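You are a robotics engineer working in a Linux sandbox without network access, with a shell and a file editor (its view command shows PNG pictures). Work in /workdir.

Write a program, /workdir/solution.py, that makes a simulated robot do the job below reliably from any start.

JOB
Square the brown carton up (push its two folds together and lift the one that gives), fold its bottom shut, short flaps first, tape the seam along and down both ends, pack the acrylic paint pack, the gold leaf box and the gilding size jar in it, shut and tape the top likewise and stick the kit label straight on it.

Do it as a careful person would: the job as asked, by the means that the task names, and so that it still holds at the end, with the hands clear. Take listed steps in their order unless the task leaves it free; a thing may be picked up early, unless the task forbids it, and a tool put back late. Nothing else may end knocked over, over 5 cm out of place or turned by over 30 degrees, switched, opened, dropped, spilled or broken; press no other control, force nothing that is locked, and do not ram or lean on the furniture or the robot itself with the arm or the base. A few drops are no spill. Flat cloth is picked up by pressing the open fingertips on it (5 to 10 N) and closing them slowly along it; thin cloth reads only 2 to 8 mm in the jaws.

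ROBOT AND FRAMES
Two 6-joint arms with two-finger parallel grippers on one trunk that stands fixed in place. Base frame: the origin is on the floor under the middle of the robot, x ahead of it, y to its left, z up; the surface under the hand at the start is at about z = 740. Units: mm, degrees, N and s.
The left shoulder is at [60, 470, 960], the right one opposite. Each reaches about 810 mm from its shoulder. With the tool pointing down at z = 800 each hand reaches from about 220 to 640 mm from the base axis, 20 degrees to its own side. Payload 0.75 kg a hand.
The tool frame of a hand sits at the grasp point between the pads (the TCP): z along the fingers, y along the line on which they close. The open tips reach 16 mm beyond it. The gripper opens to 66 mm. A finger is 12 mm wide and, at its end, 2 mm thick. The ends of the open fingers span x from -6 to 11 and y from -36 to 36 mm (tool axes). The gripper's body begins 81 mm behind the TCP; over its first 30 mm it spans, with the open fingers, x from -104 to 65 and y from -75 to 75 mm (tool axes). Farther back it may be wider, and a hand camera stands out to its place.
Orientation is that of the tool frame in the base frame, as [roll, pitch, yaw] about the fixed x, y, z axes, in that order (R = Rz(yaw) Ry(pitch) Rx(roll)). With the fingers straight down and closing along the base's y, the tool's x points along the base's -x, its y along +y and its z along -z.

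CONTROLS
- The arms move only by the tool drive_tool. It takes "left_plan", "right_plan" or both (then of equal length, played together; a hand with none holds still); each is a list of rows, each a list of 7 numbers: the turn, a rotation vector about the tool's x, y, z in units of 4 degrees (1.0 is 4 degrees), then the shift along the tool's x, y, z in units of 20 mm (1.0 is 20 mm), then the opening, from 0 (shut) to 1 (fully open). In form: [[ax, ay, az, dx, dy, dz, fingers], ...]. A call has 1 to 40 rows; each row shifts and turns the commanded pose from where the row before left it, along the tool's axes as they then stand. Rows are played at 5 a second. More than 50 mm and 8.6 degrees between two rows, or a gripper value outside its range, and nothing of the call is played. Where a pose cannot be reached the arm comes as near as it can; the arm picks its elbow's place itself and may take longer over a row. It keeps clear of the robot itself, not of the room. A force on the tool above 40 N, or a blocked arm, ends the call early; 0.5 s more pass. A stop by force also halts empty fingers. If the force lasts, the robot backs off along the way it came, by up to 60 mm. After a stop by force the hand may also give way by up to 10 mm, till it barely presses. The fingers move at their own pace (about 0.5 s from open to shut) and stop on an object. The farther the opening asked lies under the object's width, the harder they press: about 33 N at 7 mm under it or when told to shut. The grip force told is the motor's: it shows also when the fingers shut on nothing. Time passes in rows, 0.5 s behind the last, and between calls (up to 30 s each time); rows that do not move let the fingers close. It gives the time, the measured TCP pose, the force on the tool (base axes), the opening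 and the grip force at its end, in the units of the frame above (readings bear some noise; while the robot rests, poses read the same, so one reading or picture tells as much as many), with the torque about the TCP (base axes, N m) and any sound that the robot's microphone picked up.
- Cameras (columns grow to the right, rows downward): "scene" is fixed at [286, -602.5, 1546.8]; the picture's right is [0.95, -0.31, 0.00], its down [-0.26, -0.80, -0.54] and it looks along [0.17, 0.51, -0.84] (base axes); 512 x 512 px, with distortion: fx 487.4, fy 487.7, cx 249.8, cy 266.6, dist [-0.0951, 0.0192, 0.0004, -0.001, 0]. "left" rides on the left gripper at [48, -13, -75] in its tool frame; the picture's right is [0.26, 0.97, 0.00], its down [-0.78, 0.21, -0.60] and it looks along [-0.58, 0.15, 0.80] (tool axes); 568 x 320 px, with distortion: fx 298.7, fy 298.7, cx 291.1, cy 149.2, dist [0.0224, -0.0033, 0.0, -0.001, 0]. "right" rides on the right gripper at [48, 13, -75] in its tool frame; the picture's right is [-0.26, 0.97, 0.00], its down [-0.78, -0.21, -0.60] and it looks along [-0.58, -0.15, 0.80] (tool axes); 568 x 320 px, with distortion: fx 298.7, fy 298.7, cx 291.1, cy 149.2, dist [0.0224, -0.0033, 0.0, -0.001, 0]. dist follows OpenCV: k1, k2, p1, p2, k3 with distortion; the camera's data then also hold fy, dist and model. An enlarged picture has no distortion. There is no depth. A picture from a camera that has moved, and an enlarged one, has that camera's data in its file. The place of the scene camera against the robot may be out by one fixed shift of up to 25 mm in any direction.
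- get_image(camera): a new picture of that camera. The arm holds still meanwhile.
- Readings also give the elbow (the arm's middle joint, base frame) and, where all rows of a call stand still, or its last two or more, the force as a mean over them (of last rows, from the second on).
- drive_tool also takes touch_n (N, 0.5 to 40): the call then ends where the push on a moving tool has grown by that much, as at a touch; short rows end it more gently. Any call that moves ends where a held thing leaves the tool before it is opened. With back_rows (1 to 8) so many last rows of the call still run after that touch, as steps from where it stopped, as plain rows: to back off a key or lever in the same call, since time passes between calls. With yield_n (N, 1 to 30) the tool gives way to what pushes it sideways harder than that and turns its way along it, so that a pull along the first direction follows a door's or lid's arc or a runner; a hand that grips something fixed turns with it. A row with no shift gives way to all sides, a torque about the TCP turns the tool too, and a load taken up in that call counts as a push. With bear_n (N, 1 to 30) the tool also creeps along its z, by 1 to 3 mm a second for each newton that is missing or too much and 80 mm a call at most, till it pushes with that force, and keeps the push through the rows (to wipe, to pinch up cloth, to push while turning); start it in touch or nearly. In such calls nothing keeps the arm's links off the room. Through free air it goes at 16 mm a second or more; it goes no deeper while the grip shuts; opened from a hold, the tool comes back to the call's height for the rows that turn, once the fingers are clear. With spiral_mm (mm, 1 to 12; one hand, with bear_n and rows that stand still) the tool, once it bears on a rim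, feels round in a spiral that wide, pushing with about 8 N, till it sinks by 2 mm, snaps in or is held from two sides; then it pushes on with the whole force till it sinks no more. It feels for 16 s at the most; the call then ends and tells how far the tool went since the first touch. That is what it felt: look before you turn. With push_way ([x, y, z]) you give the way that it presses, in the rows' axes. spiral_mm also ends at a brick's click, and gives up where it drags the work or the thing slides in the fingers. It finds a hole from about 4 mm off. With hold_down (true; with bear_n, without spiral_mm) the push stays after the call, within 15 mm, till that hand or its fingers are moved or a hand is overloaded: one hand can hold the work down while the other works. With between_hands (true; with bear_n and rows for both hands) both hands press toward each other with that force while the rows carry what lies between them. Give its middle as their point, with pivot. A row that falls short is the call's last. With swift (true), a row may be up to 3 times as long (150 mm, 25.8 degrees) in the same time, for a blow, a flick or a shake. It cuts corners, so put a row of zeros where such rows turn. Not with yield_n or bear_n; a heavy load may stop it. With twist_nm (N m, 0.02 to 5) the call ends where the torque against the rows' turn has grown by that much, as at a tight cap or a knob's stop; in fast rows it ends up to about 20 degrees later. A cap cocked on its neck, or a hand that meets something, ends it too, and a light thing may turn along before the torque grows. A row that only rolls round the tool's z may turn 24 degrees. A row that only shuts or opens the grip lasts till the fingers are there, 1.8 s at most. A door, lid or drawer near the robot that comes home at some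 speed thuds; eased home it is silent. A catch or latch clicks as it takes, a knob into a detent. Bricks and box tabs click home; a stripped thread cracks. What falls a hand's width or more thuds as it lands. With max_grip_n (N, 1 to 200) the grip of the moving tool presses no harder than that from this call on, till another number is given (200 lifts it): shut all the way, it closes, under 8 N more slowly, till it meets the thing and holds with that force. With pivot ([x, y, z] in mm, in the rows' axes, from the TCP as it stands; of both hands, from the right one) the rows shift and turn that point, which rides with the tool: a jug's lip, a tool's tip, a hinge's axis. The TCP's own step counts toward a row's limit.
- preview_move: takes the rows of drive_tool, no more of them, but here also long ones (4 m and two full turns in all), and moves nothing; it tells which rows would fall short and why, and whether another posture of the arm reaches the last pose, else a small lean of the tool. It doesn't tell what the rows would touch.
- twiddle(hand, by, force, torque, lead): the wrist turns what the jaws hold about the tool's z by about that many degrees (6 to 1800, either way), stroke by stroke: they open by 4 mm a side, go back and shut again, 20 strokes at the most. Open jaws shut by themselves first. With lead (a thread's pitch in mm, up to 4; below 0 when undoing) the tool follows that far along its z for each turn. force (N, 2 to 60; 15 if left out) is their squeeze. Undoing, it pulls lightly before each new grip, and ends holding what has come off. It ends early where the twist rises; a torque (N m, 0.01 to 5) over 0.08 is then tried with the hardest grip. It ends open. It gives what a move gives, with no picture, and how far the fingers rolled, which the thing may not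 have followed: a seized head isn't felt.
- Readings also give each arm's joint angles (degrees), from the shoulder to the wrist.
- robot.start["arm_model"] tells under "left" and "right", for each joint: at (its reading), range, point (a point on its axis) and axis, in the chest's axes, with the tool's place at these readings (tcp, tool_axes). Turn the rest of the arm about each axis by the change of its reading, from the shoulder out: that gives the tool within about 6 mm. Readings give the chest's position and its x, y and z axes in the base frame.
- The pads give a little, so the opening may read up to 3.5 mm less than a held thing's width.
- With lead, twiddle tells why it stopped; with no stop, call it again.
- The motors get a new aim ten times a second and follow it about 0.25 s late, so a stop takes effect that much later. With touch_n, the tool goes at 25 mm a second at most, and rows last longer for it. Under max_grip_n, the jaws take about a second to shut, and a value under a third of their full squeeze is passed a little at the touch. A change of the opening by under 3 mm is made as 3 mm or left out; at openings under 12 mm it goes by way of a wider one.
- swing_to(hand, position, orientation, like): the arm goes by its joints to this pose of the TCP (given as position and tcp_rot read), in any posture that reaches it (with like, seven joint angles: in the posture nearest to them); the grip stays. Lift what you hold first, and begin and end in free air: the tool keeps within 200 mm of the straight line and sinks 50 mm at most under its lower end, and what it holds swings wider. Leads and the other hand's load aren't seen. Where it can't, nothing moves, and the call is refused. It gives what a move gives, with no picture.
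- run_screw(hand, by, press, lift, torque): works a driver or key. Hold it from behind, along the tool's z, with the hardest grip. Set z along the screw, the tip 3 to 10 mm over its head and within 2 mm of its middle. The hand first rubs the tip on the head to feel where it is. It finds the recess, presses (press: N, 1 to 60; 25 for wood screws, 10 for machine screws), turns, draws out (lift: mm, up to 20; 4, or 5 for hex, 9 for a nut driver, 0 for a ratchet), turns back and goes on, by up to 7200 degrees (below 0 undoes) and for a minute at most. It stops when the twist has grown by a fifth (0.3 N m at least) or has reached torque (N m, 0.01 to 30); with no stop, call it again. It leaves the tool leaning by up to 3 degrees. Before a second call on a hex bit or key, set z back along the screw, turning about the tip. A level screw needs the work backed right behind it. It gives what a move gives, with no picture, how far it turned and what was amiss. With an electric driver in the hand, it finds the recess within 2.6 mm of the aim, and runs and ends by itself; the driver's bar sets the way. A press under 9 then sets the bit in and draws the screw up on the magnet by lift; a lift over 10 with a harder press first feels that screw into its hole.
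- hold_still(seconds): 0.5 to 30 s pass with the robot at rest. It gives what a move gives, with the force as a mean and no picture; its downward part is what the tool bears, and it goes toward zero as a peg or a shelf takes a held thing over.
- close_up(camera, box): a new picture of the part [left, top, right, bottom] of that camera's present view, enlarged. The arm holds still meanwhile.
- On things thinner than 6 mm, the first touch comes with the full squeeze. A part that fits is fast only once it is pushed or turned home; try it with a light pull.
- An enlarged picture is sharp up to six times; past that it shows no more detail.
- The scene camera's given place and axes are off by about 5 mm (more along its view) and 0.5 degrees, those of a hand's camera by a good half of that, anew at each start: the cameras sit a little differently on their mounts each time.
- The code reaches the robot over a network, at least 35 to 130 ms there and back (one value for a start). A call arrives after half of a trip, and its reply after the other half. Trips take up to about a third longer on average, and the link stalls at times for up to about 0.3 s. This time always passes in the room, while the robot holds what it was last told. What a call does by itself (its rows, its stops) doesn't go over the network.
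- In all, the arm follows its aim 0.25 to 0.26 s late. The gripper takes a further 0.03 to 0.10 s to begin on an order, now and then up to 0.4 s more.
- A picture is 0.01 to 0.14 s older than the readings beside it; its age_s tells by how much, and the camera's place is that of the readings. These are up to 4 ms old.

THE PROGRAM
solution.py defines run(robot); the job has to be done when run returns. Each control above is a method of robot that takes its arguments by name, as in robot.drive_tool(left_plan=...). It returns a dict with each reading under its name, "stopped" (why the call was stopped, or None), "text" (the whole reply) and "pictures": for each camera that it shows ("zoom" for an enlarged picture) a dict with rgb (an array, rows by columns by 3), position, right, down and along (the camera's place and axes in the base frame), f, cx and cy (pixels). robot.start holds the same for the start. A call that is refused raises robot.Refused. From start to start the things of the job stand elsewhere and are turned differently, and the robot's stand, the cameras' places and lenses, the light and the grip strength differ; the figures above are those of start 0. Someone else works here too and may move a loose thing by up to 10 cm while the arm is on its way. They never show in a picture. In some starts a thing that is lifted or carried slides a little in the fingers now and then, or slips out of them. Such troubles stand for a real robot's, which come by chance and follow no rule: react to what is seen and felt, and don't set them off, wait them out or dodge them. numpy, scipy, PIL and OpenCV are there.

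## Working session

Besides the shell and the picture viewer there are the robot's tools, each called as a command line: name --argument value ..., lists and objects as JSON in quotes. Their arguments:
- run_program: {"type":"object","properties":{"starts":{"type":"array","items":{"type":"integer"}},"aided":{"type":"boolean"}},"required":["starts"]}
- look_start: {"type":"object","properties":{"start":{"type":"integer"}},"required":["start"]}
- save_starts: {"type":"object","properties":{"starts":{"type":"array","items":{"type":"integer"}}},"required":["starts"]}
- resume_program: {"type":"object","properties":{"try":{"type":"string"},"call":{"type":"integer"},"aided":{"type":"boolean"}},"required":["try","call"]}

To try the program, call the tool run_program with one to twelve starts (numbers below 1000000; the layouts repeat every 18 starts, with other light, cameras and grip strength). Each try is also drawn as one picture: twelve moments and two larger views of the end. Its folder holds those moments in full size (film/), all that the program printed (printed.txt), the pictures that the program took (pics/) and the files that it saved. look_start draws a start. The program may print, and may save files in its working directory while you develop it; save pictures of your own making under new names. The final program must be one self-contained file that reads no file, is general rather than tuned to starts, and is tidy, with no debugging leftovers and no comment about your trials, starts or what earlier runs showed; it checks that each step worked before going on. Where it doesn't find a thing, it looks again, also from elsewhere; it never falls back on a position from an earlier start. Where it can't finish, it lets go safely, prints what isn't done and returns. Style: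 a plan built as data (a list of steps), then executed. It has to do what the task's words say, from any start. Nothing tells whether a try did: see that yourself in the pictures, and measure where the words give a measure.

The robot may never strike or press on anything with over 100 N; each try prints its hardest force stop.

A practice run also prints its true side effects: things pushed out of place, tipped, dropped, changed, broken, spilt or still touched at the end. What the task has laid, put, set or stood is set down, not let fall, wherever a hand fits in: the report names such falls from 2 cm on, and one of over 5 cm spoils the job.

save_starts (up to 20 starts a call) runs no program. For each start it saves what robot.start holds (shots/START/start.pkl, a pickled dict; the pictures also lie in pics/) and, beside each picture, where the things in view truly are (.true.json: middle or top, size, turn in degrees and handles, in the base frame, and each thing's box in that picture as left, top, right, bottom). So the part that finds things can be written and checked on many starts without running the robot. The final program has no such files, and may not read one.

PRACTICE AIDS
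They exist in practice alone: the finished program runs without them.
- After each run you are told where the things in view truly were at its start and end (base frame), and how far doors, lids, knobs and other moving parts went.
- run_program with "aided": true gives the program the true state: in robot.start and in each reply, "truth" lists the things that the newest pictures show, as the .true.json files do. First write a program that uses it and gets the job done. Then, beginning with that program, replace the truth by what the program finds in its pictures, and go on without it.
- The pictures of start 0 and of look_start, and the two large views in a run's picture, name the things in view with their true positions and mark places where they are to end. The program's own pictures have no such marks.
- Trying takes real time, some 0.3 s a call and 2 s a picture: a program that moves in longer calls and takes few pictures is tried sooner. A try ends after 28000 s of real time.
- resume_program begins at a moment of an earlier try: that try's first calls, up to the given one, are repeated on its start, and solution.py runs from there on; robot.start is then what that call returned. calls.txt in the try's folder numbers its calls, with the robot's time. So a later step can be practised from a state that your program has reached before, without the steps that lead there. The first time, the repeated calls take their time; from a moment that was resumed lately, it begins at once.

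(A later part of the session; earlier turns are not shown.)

View /workdir/v/all0.png

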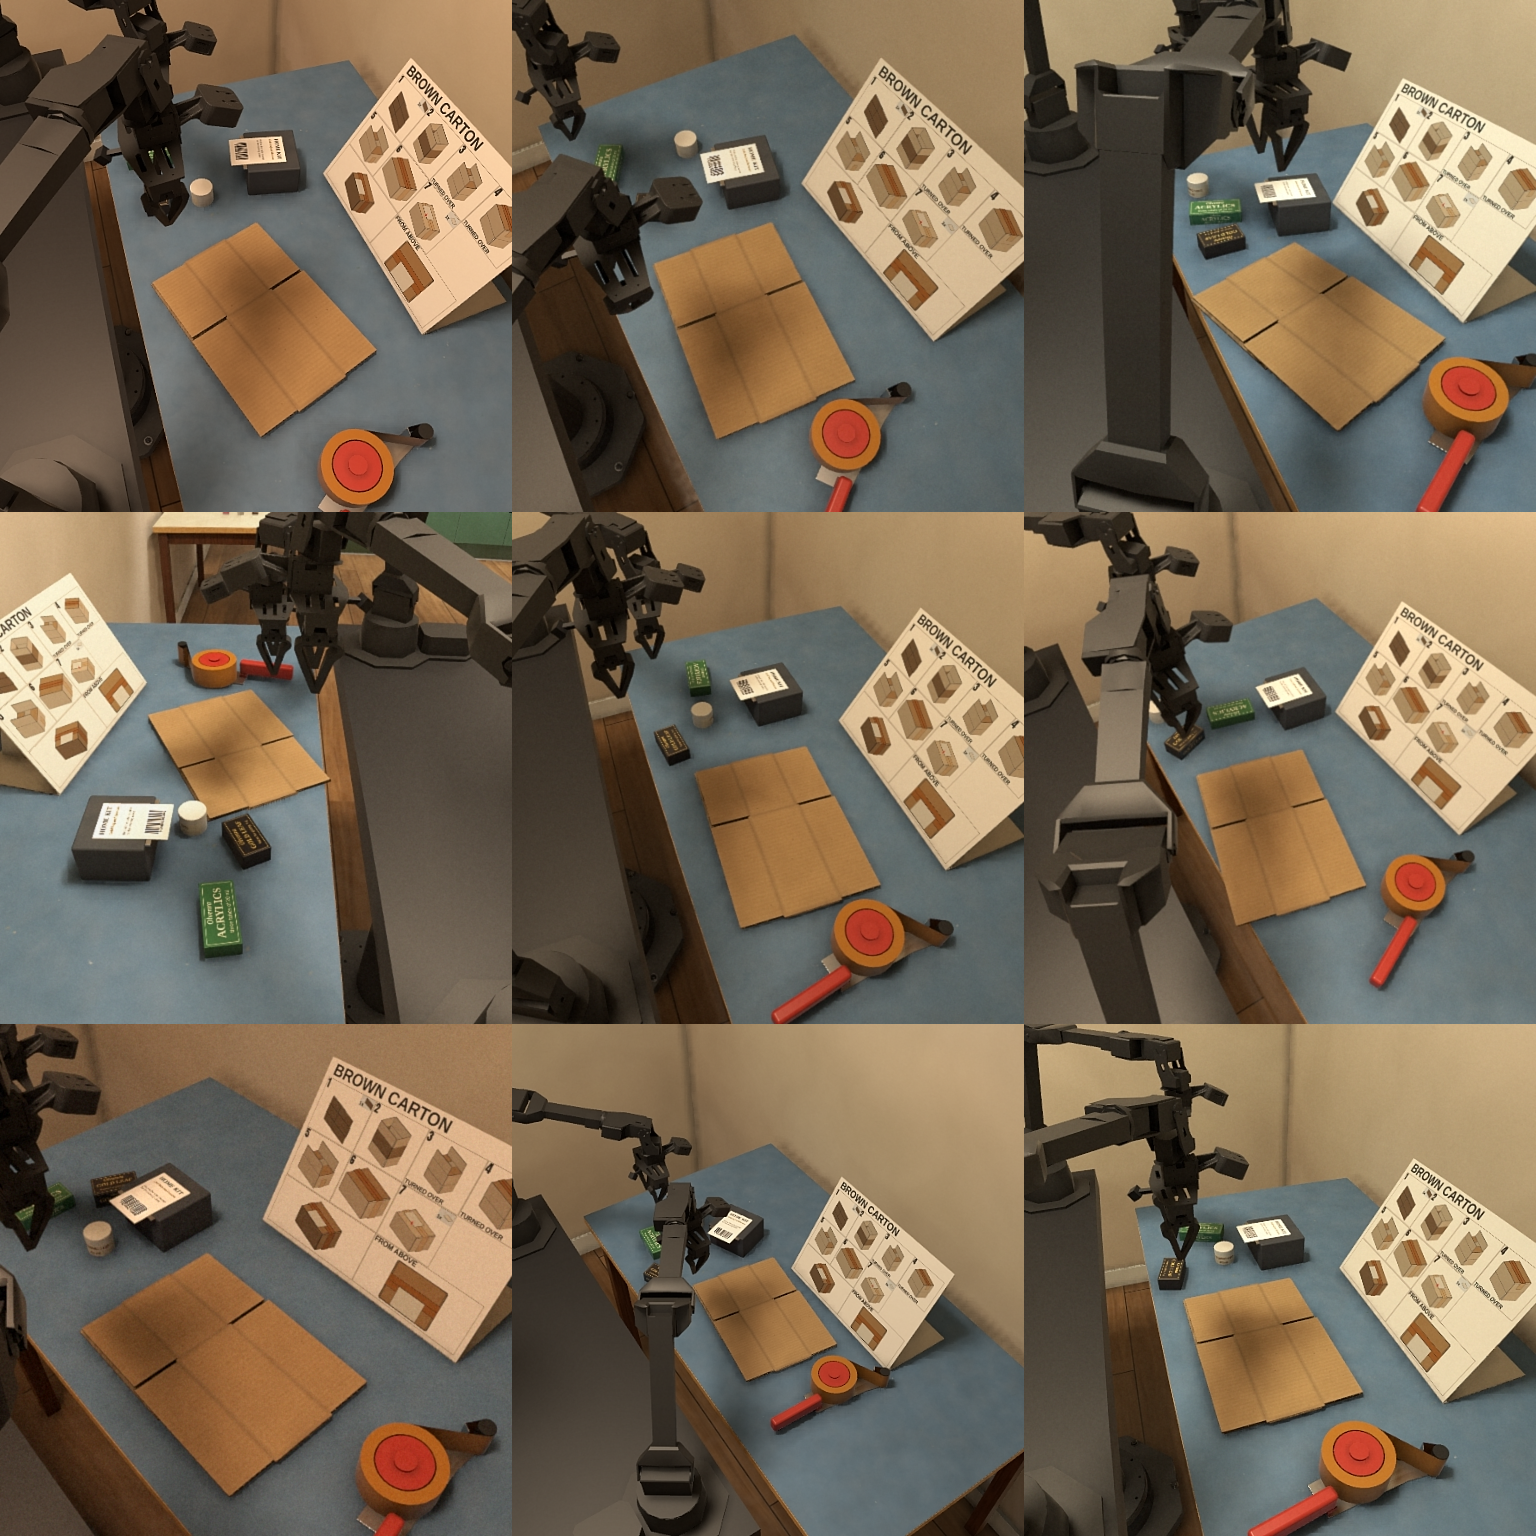

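View /workdir/v/all1.png

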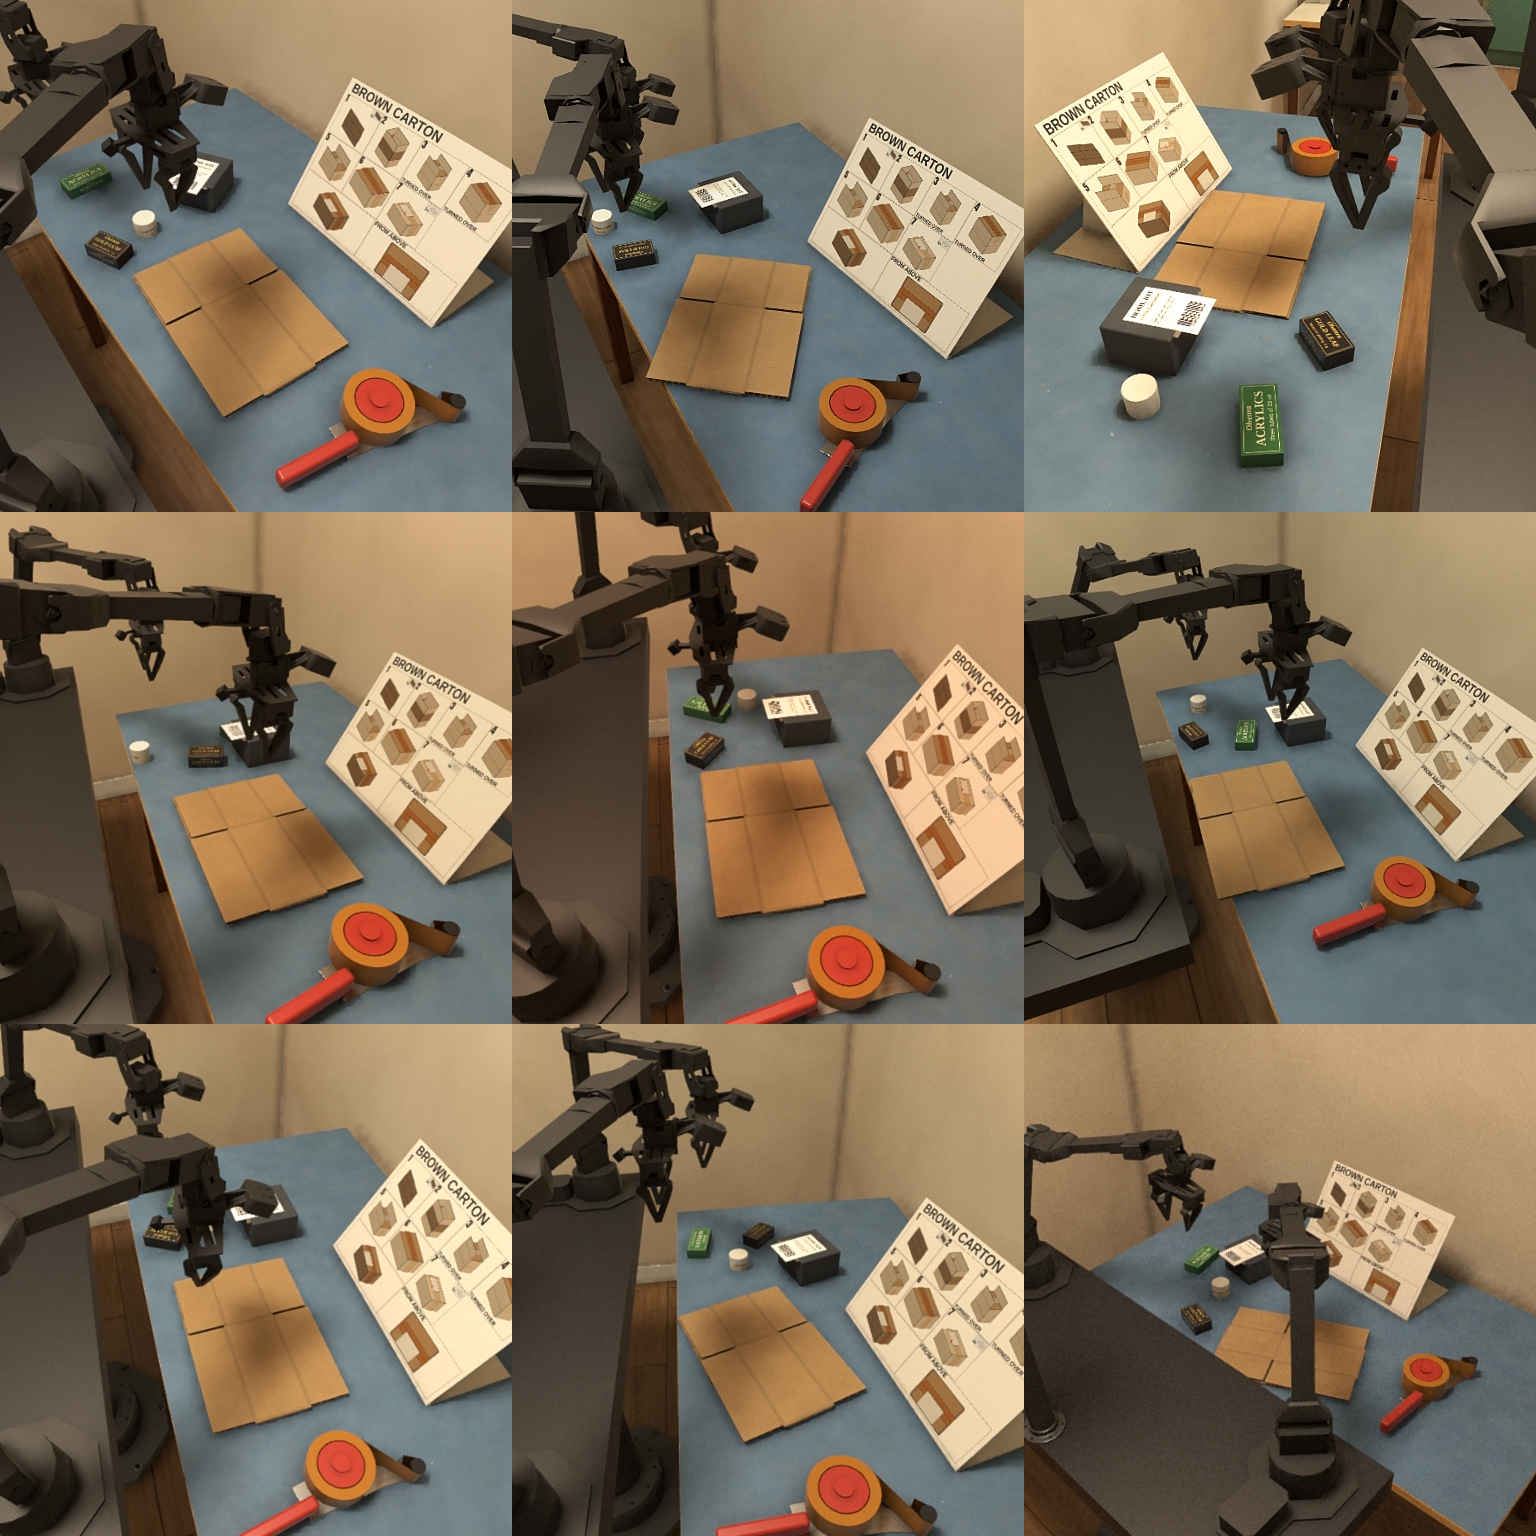

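```bash
cd /workdir; python3 - <<'E'
import json,pickle,numpy as np
for i in range(18):
    T={}
    for c in ['scene','left','right']:
        d=json.load(open(f'shots/{i}/pics/000_{c}.true.json'))
        for t in d['things']: T[t['name']]=t
    s=pickle.load(open(f'shots/{i}/start.pkl','rb'))
    print('==',i,'cam',s['pictures']['scene']['position'],s['pictures']['scene']['f'],'chest',s['chest position'],s['chest axes'][0],'sh',s['arm_model']['left']['point'][1],s['arm_model']['right']['point'][1])
    for n,t in T.items():
        if 'flap' in n or 'wall' in n: continue
        print('   ',n,{k:v for k,v in t.items() if k not in('name','box')})
E
```

```text
== 0 cam [ 286.  -602.5 1546.8] 487.4 chest [-0.2, -0.1, 960.0] [1.0, 0.0004, 0.0] sh [60.0, 470.0, 0.0] [60.0, -470.0, 0.0]
    brown carton {'centre': [408.0, -153.0, 742.0], 'size': [210.0, 101.0, 4.0], 'yaw': -72.0, 'tilt': 0, 'foot_top_z': [740.0, 743.0]}
    acrylic paint pack {'centre': [326.0, 235.0, 754.0], 'size': [110.0, 52.0, 28.0], 'yaw': -7.0, 'tilt': 0, 'foot_top_z': [740.0, 768.0]}
    brown carton inside {'top': [366.0, -167.0, 818.0], 'size': [198.0, 138.0], 'yaw': -72.0}
    gold leaf box {'centre': [314.0, 110.0, 756.0], 'size': [85.0, 50.0, 32.0], 'yaw': 82.0, 'tilt': 0, 'foot_top_z': [740.0, 772.0]}
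    gilding size jar {'centre': [406.0, 82.0, 760.0], 'size': [48.0, 48.0, 41.0], 'yaw': -163.0, 'tilt': 0, 'foot_top_z': [740.0, 781.0]}
    kit label {'centre': [539.0, 114.0, 815.0], 'size': [76.0, 114.0, 0.0], 'yaw': -102.0, 'tilt': 0, 'foot_top_z': [814.0, 816.0]}
    label feeder {'centre': [564.0, 108.0, 777.0], 'size': [120.0, 118.0, 75.0], 'yaw': -102.0, 'tilt': 0, 'foot_top_z': [740.0, 815.0]}
== 1 cam [ 370.8 -533.4 1603.2] 501.8 chest [-0.0, 0.0, 960.0] [1.0, 0.0004, 0.0] sh [60.0, 470.0, 0.0] [60.0, -470.0, 0.0]
    brown carton {'centre': [537.0, -142.0, 742.0], 'size': [210.0, 101.0, 4.0], 'yaw': -95.0, 'tilt': 0, 'foot_top_z': [740.0, 743.0]}
    acrylic paint pack {'centre': [425.0, 234.0, 754.0], 'size': [110.0, 52.0, 28.0], 'yaw': 60.0, 'tilt': 0, 'foot_top_z': [740.0, 768.0]}
    brown carton inside {'top': [492.0, -138.0, 818.0], 'size': [198.0, 138.0], 'yaw': -95.0}
    gold leaf box {'centre': [480.0, 84.0, 756.0], 'size': [85.0, 50.0, 32.0], 'yaw': 150.0, 'tilt': 0, 'foot_top_z': [740.0, 772.0]}
    gilding size jar {'centre': [600.0, 207.0, 760.0], 'size': [48.0, 48.0, 41.0], 'yaw': 169.0, 'tilt': 0, 'foot_top_z': [740.0, 781.0]}
    kit label {'centre': [646.0, 70.0, 815.0], 'size': [76.0, 114.0, 0.0], 'yaw': -104.0, 'tilt': 0, 'foot_top_z': [814.0, 816.0]}
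    label feeder {'centre': [671.0, 64.0, 777.0], 'size': [120.0, 118.0, 75.0], 'yaw': -104.0, 'tilt': 0, 'foot_top_z': [740.0, 815.0]}
== 2 cam [  75.6 -666.6 1355.1] 497.0 chest [-0.1, 0.1, 959.8] [1.0, 0.0004, 0.0] sh [60.0, 470.0, 0.0] [60.0, -470.0, 0.0]
    brown carton {'centre': [363.0, -90.0, 742.0], 'size': [210.0, 101.0, 4.0], 'yaw': -73.0, 'tilt': 0, 'foot_top_z': [740.0, 743.0]}
    acrylic paint pack {'centre': [340.0, 204.0, 754.0], 'size': [110.0, 52.0, 28.0], 'yaw': -18.0, 'tilt': 0, 'foot_top_z': [740.0, 768.0]}
    brown carton inside {'top': [321.0, -102.0, 818.0], 'size': [198.0, 138.0], 'yaw': -73.0}
    gold leaf box {'centre': [315.0, 95.0, 756.0], 'size': [85.0, 50.0, 32.0], 'yaw': 180.0, 'tilt': 0, 'foot_top_z': [740.0, 772.0]}
    gilding size jar {'centre': [337.0, 316.0, 760.0], 'size': [48.0, 48.0, 41.0], 'yaw': -67.0, 'tilt': 0, 'foot_top_z': [740.0, 781.0]}
    kit label {'centre': [470.0, 132.0, 815.0], 'size': [76.0, 114.0, 0.0], 'yaw': -104.0, 'tilt': 0, 'foot_top_z': [814.0, 816.0]}
    label feeder {'centre': [495.0, 126.0, 777.0], 'size': [120.0, 118.0, 75.0], 'yaw': -104.0, 'tilt': 0, 'foot_top_z': [740.0, 815.0]}
== 3 cam [ 335.9  654.6 1385.2] 517.9 chest [-0.1, 0.0, 959.8] [1.0, 0.0, 0.0] sh [60.0, 470.0, 0.0] [60.0, -470.0, 0.0]
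    brown carton {'centre': [368.0, -118.0, 742.0], 'size': [210.0, 101.0, 4.0], 'yaw': -62.0, 'tilt': 0, 'foot_top_z': [740.0, 743.0]}
    acrylic paint pack {'centre': [390.0, 236.0, 754.0], 'size': [110.0, 52.0, 28.0], 'yaw': -79.0, 'tilt': 0, 'foot_top_z': [740.0, 768.0]}
    brown carton inside {'top': [329.0, -139.0, 818.0], 'size': [198.0, 138.0], 'yaw': -62.0}
    gold leaf box {'centre': [362.0, 87.0, 756.0], 'size': [85.0, 50.0, 32.0], 'yaw': -61.0, 'tilt': 0, 'foot_top_z': [740.0, 772.0]}
    gilding size jar {'centre': [454.0, 45.0, 760.0], 'size': [48.0, 48.0, 41.0], 'yaw': 97.0, 'tilt': 0, 'foot_top_z': [740.0, 781.0]}
    kit label {'centre': [533.0, 109.0, 815.0], 'size': [76.0, 114.0, 0.0], 'yaw': -88.0, 'tilt': 0, 'foot_top_z': [814.0, 816.0]}
    label feeder {'centre': [559.0, 110.0, 777.0], 'size': [120.0, 118.0, 75.0], 'yaw': -88.0, 'tilt': 0, 'foot_top_z': [740.0, 815.0]}
    red tape gun {'centre': [432.0, -470.0, 769.0], 'size': [307.0, 125.0, 58.0], 'yaw': -12.0, 'tilt': 0, 'foot_top_z': [740.0, 798.0], 'handles': [[336.0, -468.0, 769.0]]}
== 4 cam [ 272.  -683.5 1479.6] 457.1 chest [0.1, -0.0, 959.9] [1.0, 0.0, 0.0] sh [60.0, 470.0, 0.0] [60.0, -470.0, 0.0]
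    brown carton {'centre': [474.0, -163.0, 742.0], 'size': [210.0, 101.0, 4.0], 'yaw': -94.0, 'tilt': 0, 'foot_top_z': [740.0, 743.0]}
    acrylic paint pack {'centre': [449.0, 241.0, 754.0], 'size': [110.0, 52.0, 28.0], 'yaw': -100.0, 'tilt': 0, 'foot_top_z': [740.0, 768.0]}
    brown carton inside {'top': [429.0, -160.0, 818.0], 'size': [198.0, 138.0], 'yaw': -94.0}
    gold leaf box {'centre': [330.0, 33.0, 756.0], 'size': [85.0, 50.0, 32.0], 'yaw': 97.0, 'tilt': 0, 'foot_top_z': [740.0, 772.0]}
    gilding size jar {'centre': [418.0, 95.0, 760.0], 'size': [48.0, 48.0, 41.0], 'yaw': 103.0, 'tilt': 0, 'foot_top_z': [740.0, 781.0]}
    kit label {'centre': [555.0, 90.0, 815.0], 'size': [76.0, 114.0, 0.0], 'yaw': -90.0, 'tilt': 0, 'foot_top_z': [814.0, 816.0]}
    label feeder {'centre': [581.0, 90.0, 777.0], 'size': [120.0, 118.0, 75.0], 'yaw': -90.0, 'tilt': 0, 'foot_top_z': [740.0, 815.0]}
== 5 cam [ 188.2 -512.6 1541.9] 443.4 chest [-0.1, 0.1, 960.1] [1.0, 0.0, 0.0] sh [60.0, 470.0, 0.0] [60.0, -470.0, 0.0]
    brown carton {'centre': [427.0, -45.0, 742.0], 'size': [210.0, 101.0, 4.0], 'yaw': -103.0, 'tilt': 0, 'foot_top_z': [740.0, 743.0]}
    acrylic paint pack {'centre': [480.0, 208.0, 754.0], 'size': [110.0, 52.0, 28.0], 'yaw': 167.0, 'tilt': 0, 'foot_top_z': [740.0, 768.0]}
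    brown carton inside {'top': [384.0, -35.0, 818.0], 'size': [198.0, 138.0], 'yaw': -103.0}
    gold leaf box {'centre': [347.0, 184.0, 756.0], 'size': [85.0, 50.0, 32.0], 'yaw': 24.0, 'tilt': 0, 'foot_top_z': [740.0, 772.0]}
    gilding size jar {'centre': [326.0, 301.0, 760.0], 'size': [48.0, 48.0, 41.0], 'yaw': 150.0, 'tilt': 0, 'foot_top_z': [740.0, 781.0]}
    kit label {'centre': [601.0, 156.0, 815.0], 'size': [76.0, 114.0, 0.0], 'yaw': -96.0, 'tilt': 0, 'foot_top_z': [814.0, 816.0]}
== 6 cam [ 152.1 -595.8 1481.8] 618.5 chest [-0.1, 0.1, 960.0] [1.0, 0.0, 0.0] sh [60.0, 470.0, 0.0] [60.0, -470.0, 0.0]
    brown carton {'centre': [460.0, -75.0, 742.0], 'size': [210.0, 101.0, 4.0], 'yaw': -90.0, 'tilt': 0, 'foot_top_z': [740.0, 743.0]}
    acrylic paint pack {'centre': [429.0, 318.0, 754.0], 'size': [110.0, 52.0, 28.0], 'yaw': 0.0, 'tilt': 0, 'foot_top_z': [740.0, 768.0]}
    brown carton inside {'top': [415.0, -75.0, 818.0], 'size': [198.0, 138.0], 'yaw': -90.0}
    gold leaf box {'centre': [557.0, 266.0, 756.0], 'size': [85.0, 50.0, 32.0], 'yaw': -24.0, 'tilt': 0, 'foot_top_z': [740.0, 772.0]}
    gilding size jar {'centre': [459.0, 165.0, 760.0], 'size': [48.0, 48.0, 41.0], 'yaw': -56.0, 'tilt': 0, 'foot_top_z': [740.0, 781.0]}
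    kit label {'centre': [555.0, 140.0, 815.0], 'size': [76.0, 114.0, 0.0], 'yaw': -90.0, 'tilt': 0, 'foot_top_z': [814.0, 816.0]}
    label feeder {'centre': [581.0, 140.0, 777.0], 'size': [120.0, 118.0, 75.0], 'yaw': -90.0, 'tilt': 0, 'foot_top_z': [740.0, 815.0]}
== 7 cam [  -89.5 -1004.2  2051.5] 641.0 chest [0.0, -0.0, 959.8] [1.0, 0.0, 0.0] sh [60.0, 470.0, 0.0] [60.0, -470.0, 0.0]
    brown carton {'centre': [522.0, -16.0, 742.0], 'size': [210.0, 101.0, 4.0], 'yaw': -97.0, 'tilt': 0, 'foot_top_z': [740.0, 743.0]}
    acrylic paint pack {'centre': [398.0, 305.0, 754.0], 'size': [110.0, 52.0, 28.0], 'yaw': -95.0, 'tilt': 0, 'foot_top_z': [740.0, 768.0]}
    brown carton inside {'top': [478.0, -11.0, 818.0], 'size': [198.0, 138.0], 'yaw': -97.0}
    gold leaf box {'centre': [350.0, 167.0, 756.0], 'size': [85.0, 50.0, 32.0], 'yaw': -64.0, 'tilt': 0, 'foot_top_z': [740.0, 772.0]}
    gilding size jar {'centre': [547.0, 320.0, 760.0], 'size': [48.0, 48.0, 41.0], 'yaw': -120.0, 'tilt': 0, 'foot_top_z': [740.0, 781.0]}
    kit label {'centre': [585.0, 182.0, 815.0], 'size': [76.0, 114.0, 0.0], 'yaw': -67.0, 'tilt': 0, 'foot_top_z': [814.0, 816.0]}
    label feeder {'centre': [609.0, 193.0, 777.0], 'size': [120.0, 118.0, 75.0], 'yaw': -67.0, 'tilt': 0, 'foot_top_z': [740.0, 815.0]}
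== 8 cam [ 260.3 -720.7 1368.4] 440.8 chest [-0.1, -0.0, 960.0] [1.0, 0.0, 0.0] sh [60.0, 470.0, 0.0] [60.0, -470.0, 0.0]
    brown carton {'centre': [460.0, -75.0, 742.0], 'size': [210.0, 101.0, 4.0], 'yaw': -90.0, 'tilt': 0, 'foot_top_z': [740.0, 743.0]}
    acrylic paint pack {'centre': [429.0, 278.0, 754.0], 'size': [110.0, 52.0, 28.0], 'yaw': -23.0, 'tilt': 0, 'foot_top_z': [740.0, 768.0]}
    brown carton inside {'top': [415.0, -75.0, 818.0], 'size': [198.0, 138.0], 'yaw': -90.0}
    gold leaf box {'centre': [326.0, 116.0, 756.0], 'size': [85.0, 50.0, 32.0], 'yaw': -108.0, 'tilt': 0, 'foot_top_z': [740.0, 772.0]}
    gilding size jar {'centre': [459.0, 153.0, 760.0], 'size': [48.0, 48.0, 41.0], 'yaw': -18.0, 'tilt': 0, 'foot_top_z': [740.0, 781.0]}
    kit label {'centre': [555.0, 140.0, 815.0], 'size': [76.0, 114.0, 0.0], 'yaw': -90.0, 'tilt': 0, 'foot_top_z': [814.0, 816.0]}
    label feeder {'centre': [581.0, 140.0, 777.0], 'size': [120.0, 118.0, 75.0], 'yaw': -90.0, 'tilt': 0, 'foot_top_z': [740.0, 815.0]}
== 9 cam [ 161.3 -733.4 1480.3] 498.2 chest [0.1, 0.0, 960.0] [1.0, 0.0, 0.0] sh [60.0, 470.0, 0.0] [60.0, -470.0, 0.0]
    brown carton {'centre': [480.0, -207.0, 742.0], 'size': [210.0, 101.0, 4.0], 'yaw': -94.0, 'tilt': 0, 'foot_top_z': [740.0, 743.0]}
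    acrylic paint pack {'centre': [413.0, 233.0, 754.0], 'size': [110.0, 52.0, 28.0], 'yaw': 4.0, 'tilt': 0, 'foot_top_z': [740.0, 768.0]}
    brown carton inside {'top': [435.0, -204.0, 818.0], 'size': [198.0, 138.0], 'yaw': -94.0}
    gold leaf box {'centre': [355.0, -13.0, 756.0], 'size': [85.0, 50.0, 32.0], 'yaw': -67.0, 'tilt': 0, 'foot_top_z': [740.0, 772.0]}
    gilding size jar {'centre': [448.0, 4.0, 760.0], 'size': [48.0, 48.0, 41.0], 'yaw': 25.0, 'tilt': 0, 'foot_top_z': [740.0, 781.0]}
    kit label {'centre': [587.0, 25.0, 815.0], 'size': [76.0, 114.0, 0.0], 'yaw': -59.0, 'tilt': 0, 'foot_top_z': [814.0, 816.0]}
    label feeder {'centre': [609.0, 38.0, 777.0], 'size': [120.0, 118.0, 75.0], 'yaw': -59.0, 'tilt': 0, 'foot_top_z': [740.0, 815.0]}
== 10 cam [  96.1 -928.4 1630.2] 641.0 chest [0.0, -0.0, 960.0] [1.0, 0.0, 0.0] sh [60.0, 470.0, 0.0] [60.0, -470.0, 0.0]
    acrylic paint pack {'centre': [420.0, 303.0, 754.0], 'size': [110.0, 52.0, 28.0], 'yaw': -58.0, 'tilt': 0, 'foot_top_z': [740.0, 768.0]}
    brown carton inside {'top': [463.0, -51.0, 818.0], 'size': [198.0, 138.0], 'yaw': -128.0}
    gold leaf box {'centre': [338.0, 129.0, 756.0], 'size': [85.0, 50.0, 32.0], 'yaw': 168.0, 'tilt': 0, 'foot_top_z': [740.0, 772.0]}
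    gilding size jar {'centre': [313.0, 271.0, 760.0], 'size': [48.0, 48.0, 41.0], 'yaw': -34.0, 'tilt': 0, 'foot_top_z': [740.0, 781.0]}
    kit label {'centre': [565.0, 180.0, 815.0], 'size': [76.0, 114.0, 0.0], 'yaw': -90.0, 'tilt': 0, 'foot_top_z': [814.0, 816.0]}
    label feeder {'centre': [591.0, 180.0, 777.0], 'size': [120.0, 118.0, 75.0], 'yaw': -90.0, 'tilt': 0, 'foot_top_z': [740.0, 815.0]}
== 11 cam [ 237.6  514.1 1342.4] 543.2 chest [0.0, -0.0, 960.0] [1.0, 0.0, 0.0] sh [60.0, 470.0, 0.0] [60.0, -470.0, 0.0]
    brown carton {'centre': [522.0, -210.0, 742.0], 'size': [210.0, 101.0, 4.0], 'yaw': -88.0, 'tilt': 0, 'foot_top_z': [740.0, 743.0]}
    acrylic paint pack {'centre': [376.0, 101.0, 754.0], 'size': [110.0, 52.0, 28.0], 'yaw': -70.0, 'tilt': 0, 'foot_top_z': [740.0, 768.0]}
    brown carton inside {'top': [478.0, -212.0, 818.0], 'size': [198.0, 138.0], 'yaw': -88.0}
    gold leaf box {'centre': [324.0, -68.0, 756.0], 'size': [85.0, 50.0, 32.0], 'yaw': 129.0, 'tilt': 0, 'foot_top_z': [740.0, 772.0]}
    gilding size jar {'centre': [542.0, 107.0, 760.0], 'size': [48.0, 48.0, 41.0], 'yaw': 46.0, 'tilt': 0, 'foot_top_z': [740.0, 781.0]}
    kit label {'centre': [544.0, -12.0, 815.0], 'size': [76.0, 114.0, 0.0], 'yaw': -89.0, 'tilt': 0, 'foot_top_z': [814.0, 816.0]}
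    label feeder {'centre': [570.0, -11.0, 777.0], 'size': [120.0, 118.0, 75.0], 'yaw': -89.0, 'tilt': 0, 'foot_top_z': [740.0, 815.0]}
== 12 cam [ 219.3 -840.6 1319.5] 440.6 chest [-0.1, -0.1, 960.1] [1.0, 0.0, 0.0] sh [60.0, 470.0, 0.0] [60.0, -470.0, 0.0]
    brown carton {'centre': [460.0, -175.0, 742.0], 'size': [210.0, 101.0, 4.0], 'yaw': -90.0, 'tilt': 0, 'foot_top_z': [740.0, 743.0]}
    acrylic paint pack {'centre': [579.0, 152.0, 754.0], 'size': [110.0, 52.0, 28.0], 'yaw': -165.0, 'tilt': 0, 'foot_top_z': [740.0, 768.0]}
    brown carton inside {'top': [415.0, -175.0, 818.0], 'size': [198.0, 138.0], 'yaw': -90.0}
    gold leaf box {'centre': [447.0, 45.0, 756.0], 'size': [85.0, 50.0, 32.0], 'yaw': -19.0, 'tilt': 0, 'foot_top_z': [740.0, 772.0]}
    gilding size jar {'centre': [299.0, 116.0, 760.0], 'size': [48.0, 48.0, 41.0], 'yaw': -87.0, 'tilt': 0, 'foot_top_z': [740.0, 781.0]}
    kit label {'centre': [555.0, 40.0, 815.0], 'size': [76.0, 114.0, 0.0], 'yaw': -90.0, 'tilt': 0, 'foot_top_z': [814.0, 816.0]}
== 13 cam [ 309.9 -750.8 1425.4] 454.0 chest [0.0, 0.0, 959.9] [1.0, 0.0004, 0.0] sh [60.0, 470.0, 0.0] [60.0, -470.0, 0.0]
    brown carton {'centre': [410.0, -125.0, 742.0], 'size': [210.0, 101.0, 4.0], 'yaw': -90.0, 'tilt': 0, 'foot_top_z': [740.0, 743.0]}
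    acrylic paint pack {'centre': [320.0, 199.0, 754.0], 'size': [110.0, 52.0, 28.0], 'yaw': 149.0, 'tilt': 0, 'foot_top_z': [740.0, 768.0]}
    brown carton inside {'top': [365.0, -125.0, 818.0], 'size': [198.0, 138.0], 'yaw': -90.0}
    gold leaf box {'centre': [301.0, 39.0, 756.0], 'size': [85.0, 50.0, 32.0], 'yaw': 50.0, 'tilt': 0, 'foot_top_z': [740.0, 772.0]}
    gilding size jar {'centre': [423.0, 211.0, 760.0], 'size': [48.0, 48.0, 41.0], 'yaw': 166.0, 'tilt': 0, 'foot_top_z': [740.0, 781.0]}
    kit label {'centre': [505.0, 90.0, 815.0], 'size': [76.0, 114.0, 0.0], 'yaw': -90.0, 'tilt': 0, 'foot_top_z': [814.0, 816.0]}
    label feeder {'centre': [531.0, 90.0, 777.0], 'size': [120.0, 118.0, 75.0], 'yaw': -90.0, 'tilt': 0, 'foot_top_z': [740.0, 815.0]}
== 14 cam [ 186.  -899.6 1405.9] 409.1 chest [-0.1, 0.1, 960.1] [1.0, 0.0, 0.0] sh [60.0, 470.0, 0.0] [60.0, -470.0, 0.0]
    brown carton {'centre': [390.0, -251.0, 742.0], 'size': [210.0, 101.0, 4.0], 'yaw': -95.0, 'tilt': 0, 'foot_top_z': [740.0, 743.0]}
    acrylic paint pack {'centre': [460.0, -21.0, 754.0], 'size': [110.0, 52.0, 28.0], 'yaw': 67.0, 'tilt': 0, 'foot_top_z': [740.0, 768.0]}
    brown carton inside {'top': [345.0, -247.0, 818.0], 'size': [198.0, 138.0], 'yaw': -95.0}
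    gold leaf box {'centre': [324.0, 27.0, 756.0], 'size': [85.0, 50.0, 32.0], 'yaw': 105.0, 'tilt': 0, 'foot_top_z': [740.0, 772.0]}
    gilding size jar {'centre': [377.0, 176.0, 760.0], 'size': [48.0, 48.0, 41.0], 'yaw': -17.0, 'tilt': 0, 'foot_top_z': [740.0, 781.0]}
    kit label {'centre': [579.0, -43.0, 815.0], 'size': [76.0, 114.0, 0.0], 'yaw': -94.0, 'tilt': 0, 'foot_top_z': [814.0, 816.0]}
== 15 cam [ 299.4 -733.1 1495.2] 450.9 chest [0.1, 0.1, 960.0] [1.0, 0.0, 0.0] sh [60.0, 470.0, 0.0] [60.0, -470.0, 0.0]
    brown carton {'centre': [460.0, -175.0, 742.0], 'size': [210.0, 101.0, 4.0], 'yaw': -90.0, 'tilt': 0, 'foot_top_z': [740.0, 743.0]}
    acrylic paint pack {'centre': [411.0, 192.0, 754.0], 'size': [110.0, 52.0, 28.0], 'yaw': -115.0, 'tilt': 0, 'foot_top_z': [740.0, 768.0]}
    brown carton inside {'top': [415.0, -175.0, 818.0], 'size': [198.0, 138.0], 'yaw': -90.0}
    gold leaf box {'centre': [341.0, 61.0, 756.0], 'size': [85.0, 50.0, 32.0], 'yaw': 150.0, 'tilt': 0, 'foot_top_z': [740.0, 772.0]}
    gilding size jar {'centre': [450.0, 48.0, 760.0], 'size': [48.0, 48.0, 41.0], 'yaw': -143.0, 'tilt': 0, 'foot_top_z': [740.0, 781.0]}
    kit label {'centre': [555.0, 40.0, 815.0], 'size': [76.0, 114.0, 0.0], 'yaw': -90.0, 'tilt': 0, 'foot_top_z': [814.0, 816.0]}
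== 16 cam [ 356.8 -765.8 1416. ] 444.5 chest [-0.1, -0.1, 960.1] [1.0, 0.0004, 0.0] sh [60.0, 470.0, 0.0] [60.0, -470.0, 0.0]
    brown carton {'centre': [423.0, -57.0, 742.0], 'size': [210.0, 101.0, 4.0], 'yaw': -72.0, 'tilt': 0, 'foot_top_z': [740.0, 743.0]}
    acrylic paint pack {'centre': [334.0, 288.0, 754.0], 'size': [110.0, 52.0, 28.0], 'yaw': -101.0, 'tilt': 0, 'foot_top_z': [740.0, 768.0]}
    brown carton inside {'top': [381.0, -70.0, 818.0], 'size': [198.0, 138.0], 'yaw': -72.0}
    gold leaf box {'centre': [499.0, 299.0, 756.0], 'size': [85.0, 50.0, 32.0], 'yaw': 47.0, 'tilt': 0, 'foot_top_z': [740.0, 772.0]}
    gilding size jar {'centre': [429.0, 180.0, 760.0], 'size': [48.0, 48.0, 41.0], 'yaw': 35.0, 'tilt': 0, 'foot_top_z': [740.0, 781.0]}
    kit label {'centre': [573.0, 135.0, 815.0], 'size': [76.0, 114.0, 0.0], 'yaw': -72.0, 'tilt': 0, 'foot_top_z': [814.0, 816.0]}
    label feeder {'centre': [598.0, 143.0, 777.0], 'size': [120.0, 118.0, 75.0], 'yaw': -72.0, 'tilt': 0, 'foot_top_z': [740.0, 815.0]}
== 17 cam [-506.9 -920.5 1866.6] 641.0 chest [-0.1, 0.1, 960.0] [1.0, 0.0, 0.0] sh [60.0, 470.0, 0.0] [60.0, -470.0, 0.0]
    brown carton {'centre': [343.0, -105.0, 742.0], 'size': [210.0, 101.0, 4.0], 'yaw': -66.0, 'tilt': 0, 'foot_top_z': [740.0, 743.0]}
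    acrylic paint pack {'centre': [490.0, 272.0, 754.0], 'size': [110.0, 52.0, 28.0], 'yaw': -168.0, 'tilt': 0, 'foot_top_z': [740.0, 768.0]}
    brown carton inside {'top': [302.0, -123.0, 818.0], 'size': [198.0, 138.0], 'yaw': -66.0}
    gold leaf box {'centre': [292.0, 84.0, 756.0], 'size': [85.0, 50.0, 32.0], 'yaw': -106.0, 'tilt': 0, 'foot_top_z': [740.0, 772.0]}
    gilding size jar {'centre': [425.0, 126.0, 760.0], 'size': [48.0, 48.0, 41.0], 'yaw': -41.0, 'tilt': 0, 'foot_top_z': [740.0, 781.0]}
    kit label {'centre': [535.0, 144.0, 815.0], 'size': [76.0, 114.0, 0.0], 'yaw': -100.0, 'tilt': 0, 'foot_top_z': [814.0, 816.0]}
    label feeder {'centre': [560.0, 140.0, 777.0], 'size': [120.0, 118.0, 75.0], 'yaw': -100.0, 'tilt': 0, 'foot_top_z': [740.0, 815.0]}
    red tape gun {'centre': [458.0, -493.0, 769.0], 'size': [307.0, 125.0, 58.0], 'yaw': -5.0, 'tilt': 0, 'foot_top_z': [740.0, 798.0], 'handles': [[363.0, -503.0, 769.0]]}
```

```bash
cd /workdir; cat > solution.py <<'E'
import numpy as np, json
from scipy.spatial.transform import Rotation as Rot
def run(robot):
    s=robot.start
    for t in s.get('truth',[]) if isinstance(s.get('truth'),list) else [s.get('truth')]: print(t)
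    r=robot.swing_to(hand='right',position=[420,-470,1000],orientation=[180,0,180])
    print(r['text']); print(r.keys())
    r=robot.swing_to(hand='left',position=[420,470,1000],orientation=[180,0,180])
    print(r['text'])
    r=robot.get_image(camera='scene'); print(r['text']); print(r.get('truth'))
    r=robot.get_image(camera='right'); print(r.get('truth'))
    for b in ([320,50,512,242],[320,150,512,342],[360,60,460,160],[330,130,430,230],[412,130,512,230],[380,200,480,300],[290,362,440,512],[140,210,380,450],[210,110,320,220]):
        r=robot.close_up(camera='scene',box=b); print(r['text']); print(r['pictures']['zoom']['rgb'].shape)
    r=robot.drive_tool(right_plan=[[0,0,0,0,0,0.5,1]]*4)
    print(r['text']); print(r.keys(), r['pictures'].keys())
    r=robot.preview_move(right_plan=[[0,0,0,-40,0,0.5,1]])
    print(r['text']); print(r.keys())
E
```

```text
(no output)
```

run_program --starts '[0]' --aided true

```text
start 0: the program ran to its end; ended at 6 s after 15 calls; force stops 0; side effects: none; picture: runs/003_start0/film.png
truly, at the start (base frame, mm): brown carton middle [408.0, -153.0, 742.0], turned -72.0 degrees; acrylic paint pack middle [326.0, 235.0, 754.0], turned -7.0 degrees; brown carton inside top [366.0, -167.0, 818.0], turned -72.0 degrees; gold leaf box middle [314.0, 110.0, 756.0], turned 82.0 degrees; gilding size jar middle [406.0, 82.0, 760.0], turned -163.0 degrees; kit label middle [539.0, 114.0, 815.0], turned -102.0 degrees; label feeder middle [564.0, 108.0, 777.0], turned -102.0 degrees; brown carton left bottom flap middle [318.0, -151.0, 748.0], turned to 0.0 degrees (shut 90.0, open 0.0); brown carton front bottom flap middle [324.0, -181.0, 742.0], turned to 0.0 degrees (shut 90.0, open 0.0); brown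 carton left wall middle [399.0, -124.0, 748.0], turned to 2.0 degrees (shut 90.0, open 0.0); brown carton left top flap middle [480.0, -98.0, 748.0], turned to 0.0 degrees (shut 90.0, open 0.0); brown carton back bottom flap middle [370.0, -323.0, 751.0], turned to 0.0 degrees (shut 90.0, open 0.0); brown carton back wall middle [455.0, -296.0, 751.0], turned to 178.0 degrees (shut 90.0, open 0.0); brown carton front top flap middle [493.0, -126.0, 742.0], turned to 0.0 degrees (shut 90.0, open 0.0); brown carton right bottom flap middle [383.0, -351.0, 744.0], turned to -0.0 degrees (shut 90.0, open 0.0); brown carton right wall middle [464.0, -324.0, 744.0], turned to 2.0 degrees (shut 90.0, open 0.0)
truly, at the end (base frame, mm): brown carton middle [408.0, -153.0, 742.0], turned -72.0 degrees; acrylic paint pack middle [326.0, 235.0, 754.0], turned -7.0 degrees; brown carton inside top [366.0, -167.0, 818.0], turned -72.0 degrees; gold leaf box middle [314.0, 110.0, 756.0], turned 82.0 degrees; gilding size jar middle [406.0, 82.0, 760.0], turned -163.0 degrees; kit label middle [539.0, 114.0, 815.0], turned -102.0 degrees; red tape gun middle [461.0, -554.0, 769.0], turned 35.0 degrees; brown carton right bottom flap middle [383.0, -351.0, 744.0], turned to -0.0 degrees (shut 90.0, open 0.0); brown carton back bottom flap middle [370.0, -323.0, 751.0], turned to 0.0 degrees (shut 90.0, open 0.0); brown carton back wall middle [455.0, -296.0, 751.0], turned to 178.0 degrees (shut 90.0, open 0.0); brown carton back top flap middle [539.0, -268.0, 751.0], turned to 0.0 degrees (shut 90.0, open 0.0); brown carton front bottom flap middle [324.0, -181.0, 742.0], turned to 0.0 degrees (shut 90.0, open 0.0); brown carton left bottom flap middle [318.0, -151.0, 748.0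], turned to 0.0 degrees (shut 90.0, open 0.0); brown carton left wall middle [399.0, -124.0, 748.0], turned to 2.0 degrees (shut 90.0, open 0.0); brown carton front top flap middle [493.0, -126.0, 742.0], turned to 0.0 degrees (shut 90.0, open 0.0); brown carton left top flap middle [480.0, -98.0, 748.0], turned to 0.0 degrees (shut 90.0, open 0.0)
truly, parts that move: brown carton left bottom flap turns from 90 (shut) to 0 (open) degrees: 0 at the start, 0 to 0 on the way, 0 at the end; brown carton front bottom flap turns from 90 (shut) to 0 (open) degrees: 0 at the start, 0 to 0 on the way, 0 at the end; brown carton left wall turns from 90 (shut) to 0 (open) degrees: 2 at the start, 2 to 2 on the way, 2 at the end; brown carton left top flap turns from 90 (shut) to 0 (open) degrees: 0 at the start, 0 to 0 on the way, 0 at the end; brown carton back bottom flap turns from 90 (shut) to 0 (open) degrees: 0 at the start, 0 to 0 on the way, 0 at the end; brown carton back wall turns from 90 (shut) to 0 (open) degrees: 178 at the start, 178 to 178 on the way, 178 at the end; brown carton front top flap turns from 90 (shut) to 0 (open) degrees: 0 at the start, 0 to 0 on the way, 0 at the end; brown carton right bottom flap turns from 90 (shut) to 0 (open) degrees: -0 at the start, -0 to -0 on the way, -0 at the end
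', 'centre': [399.0, -124.0, 748.0], 'moves': 'turns', 'axis': [-0.95, -0.31, 0.0], 'pivot': [422.0, -196.0, 749.0], 'now': 2.0, 'shut_open': [90.0, 0.0]}, {'name': 'brown carton front top flap', 'centre': [493.0, -126.0, 742.0], 'handles': [[521.0, -116.0, 742.0]], 'moves': 'turns', 'axis': [0.31, -0.95, 0.0], 'pivot': [457.0, -137.0, 742.0], 'now': 0.0, 'shut_open': [90.0, 0.0]}, {'name': 'label feeder', 'centre': [564.0, 108.0, 777.0], 'size': [120.0, 118.0, 75.0], 'yaw': -102.0, 'tilt': 0, 'foot_top_z': [740.0, 815.0]}]
2.50 times; it has an f, cx and cy of its own
(512, 512, 3)
2.54 times; it has an f, cx and cy of its own
(512, 512, 3)
4.79 times; it has an f, cx and cy of its own
(512, 512, 3)
4.94 times; it has an f, cx and cy of its own
(512, 512, 3)
4.74 times; it has an f, cx and cy of its own
(512, 512, 3)
4.89 times; it has an f, cx and cy of its own
(512, 512, 3)
3.22 times; it has an f, cx and cy of its own
(512, 512, 3)
2.09 times; it has an f, cx and cy of its own
(512, 512, 3)
4.58 times; it has an f, cx and cy of its own
(512, 512, 3)
time: 5.8
left_position: [419.7, 468.4, 990.9]
left_tcp_rot: [180.0, -1.5, 180.0]
left_force: [7.3, -0.6, 0.9]
left_wrist_torque: [-0.02, 0.11, 0.04]
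left_gripper_width: 66.1
left_grip_force: 0.0
left_joint angles: [0.3, 2.5, 0.0, 100.3, 0.0, 78.8, 0.2]
left_elbow: [132.0, 470.0, 1257.1]
right_position: [419.8, -468.5, 957.4]
right_tcp_rot: [179.9, -0.5, -179.9]
right_force: [2.1, -0.2, 2.4]
right_wrist_torque: [0.05, 0.09, -0.06]
right_gripper_width: 66.1
right_grip_force: 0.1
right_joint angles: [0.2, 3.6, 0.0, 105.6, 0.1, 71.3, 0.1]
right_elbow: [138.1, -469.9, 1256.0]
right joints allow a turn about the tool's z of: [170.0, -170.0]
chest position: [-0.2, -0.1, 960.0]
chest axes: [[1.0, 0.0, 0.0], [0.0, 1.0, 0.0], [0.0, 0.0, 1.0]]
dict_keys(['stopped', 'text', 'time', 'left_position', 'left_tcp_rot', 'left_force', 'left_wrist_torque', 'left_gripper_width', 'left_grip_force', 'left_joint angles', 'left_elbow', 'right_position', 'right_tcp_rot', 'right_force', 'right_wrist_torque', 'right_gripper_width', 'right_grip_force', 'right_joint angles', 'right_elbow', "right joints allow a turn about the tool's z of", 'chest position', 'chest axes', 'truth', 'pictures']) dict_keys([])
right hand would fall short: row 1 (row 1: the arm is stretched; short by 587.0 mm and 0.0 degrees; no clear posture reaches the last pose from here)
dict_keys(['stopped', 'text', 'right hand would fall short', 'truth', 'pictures'])
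```

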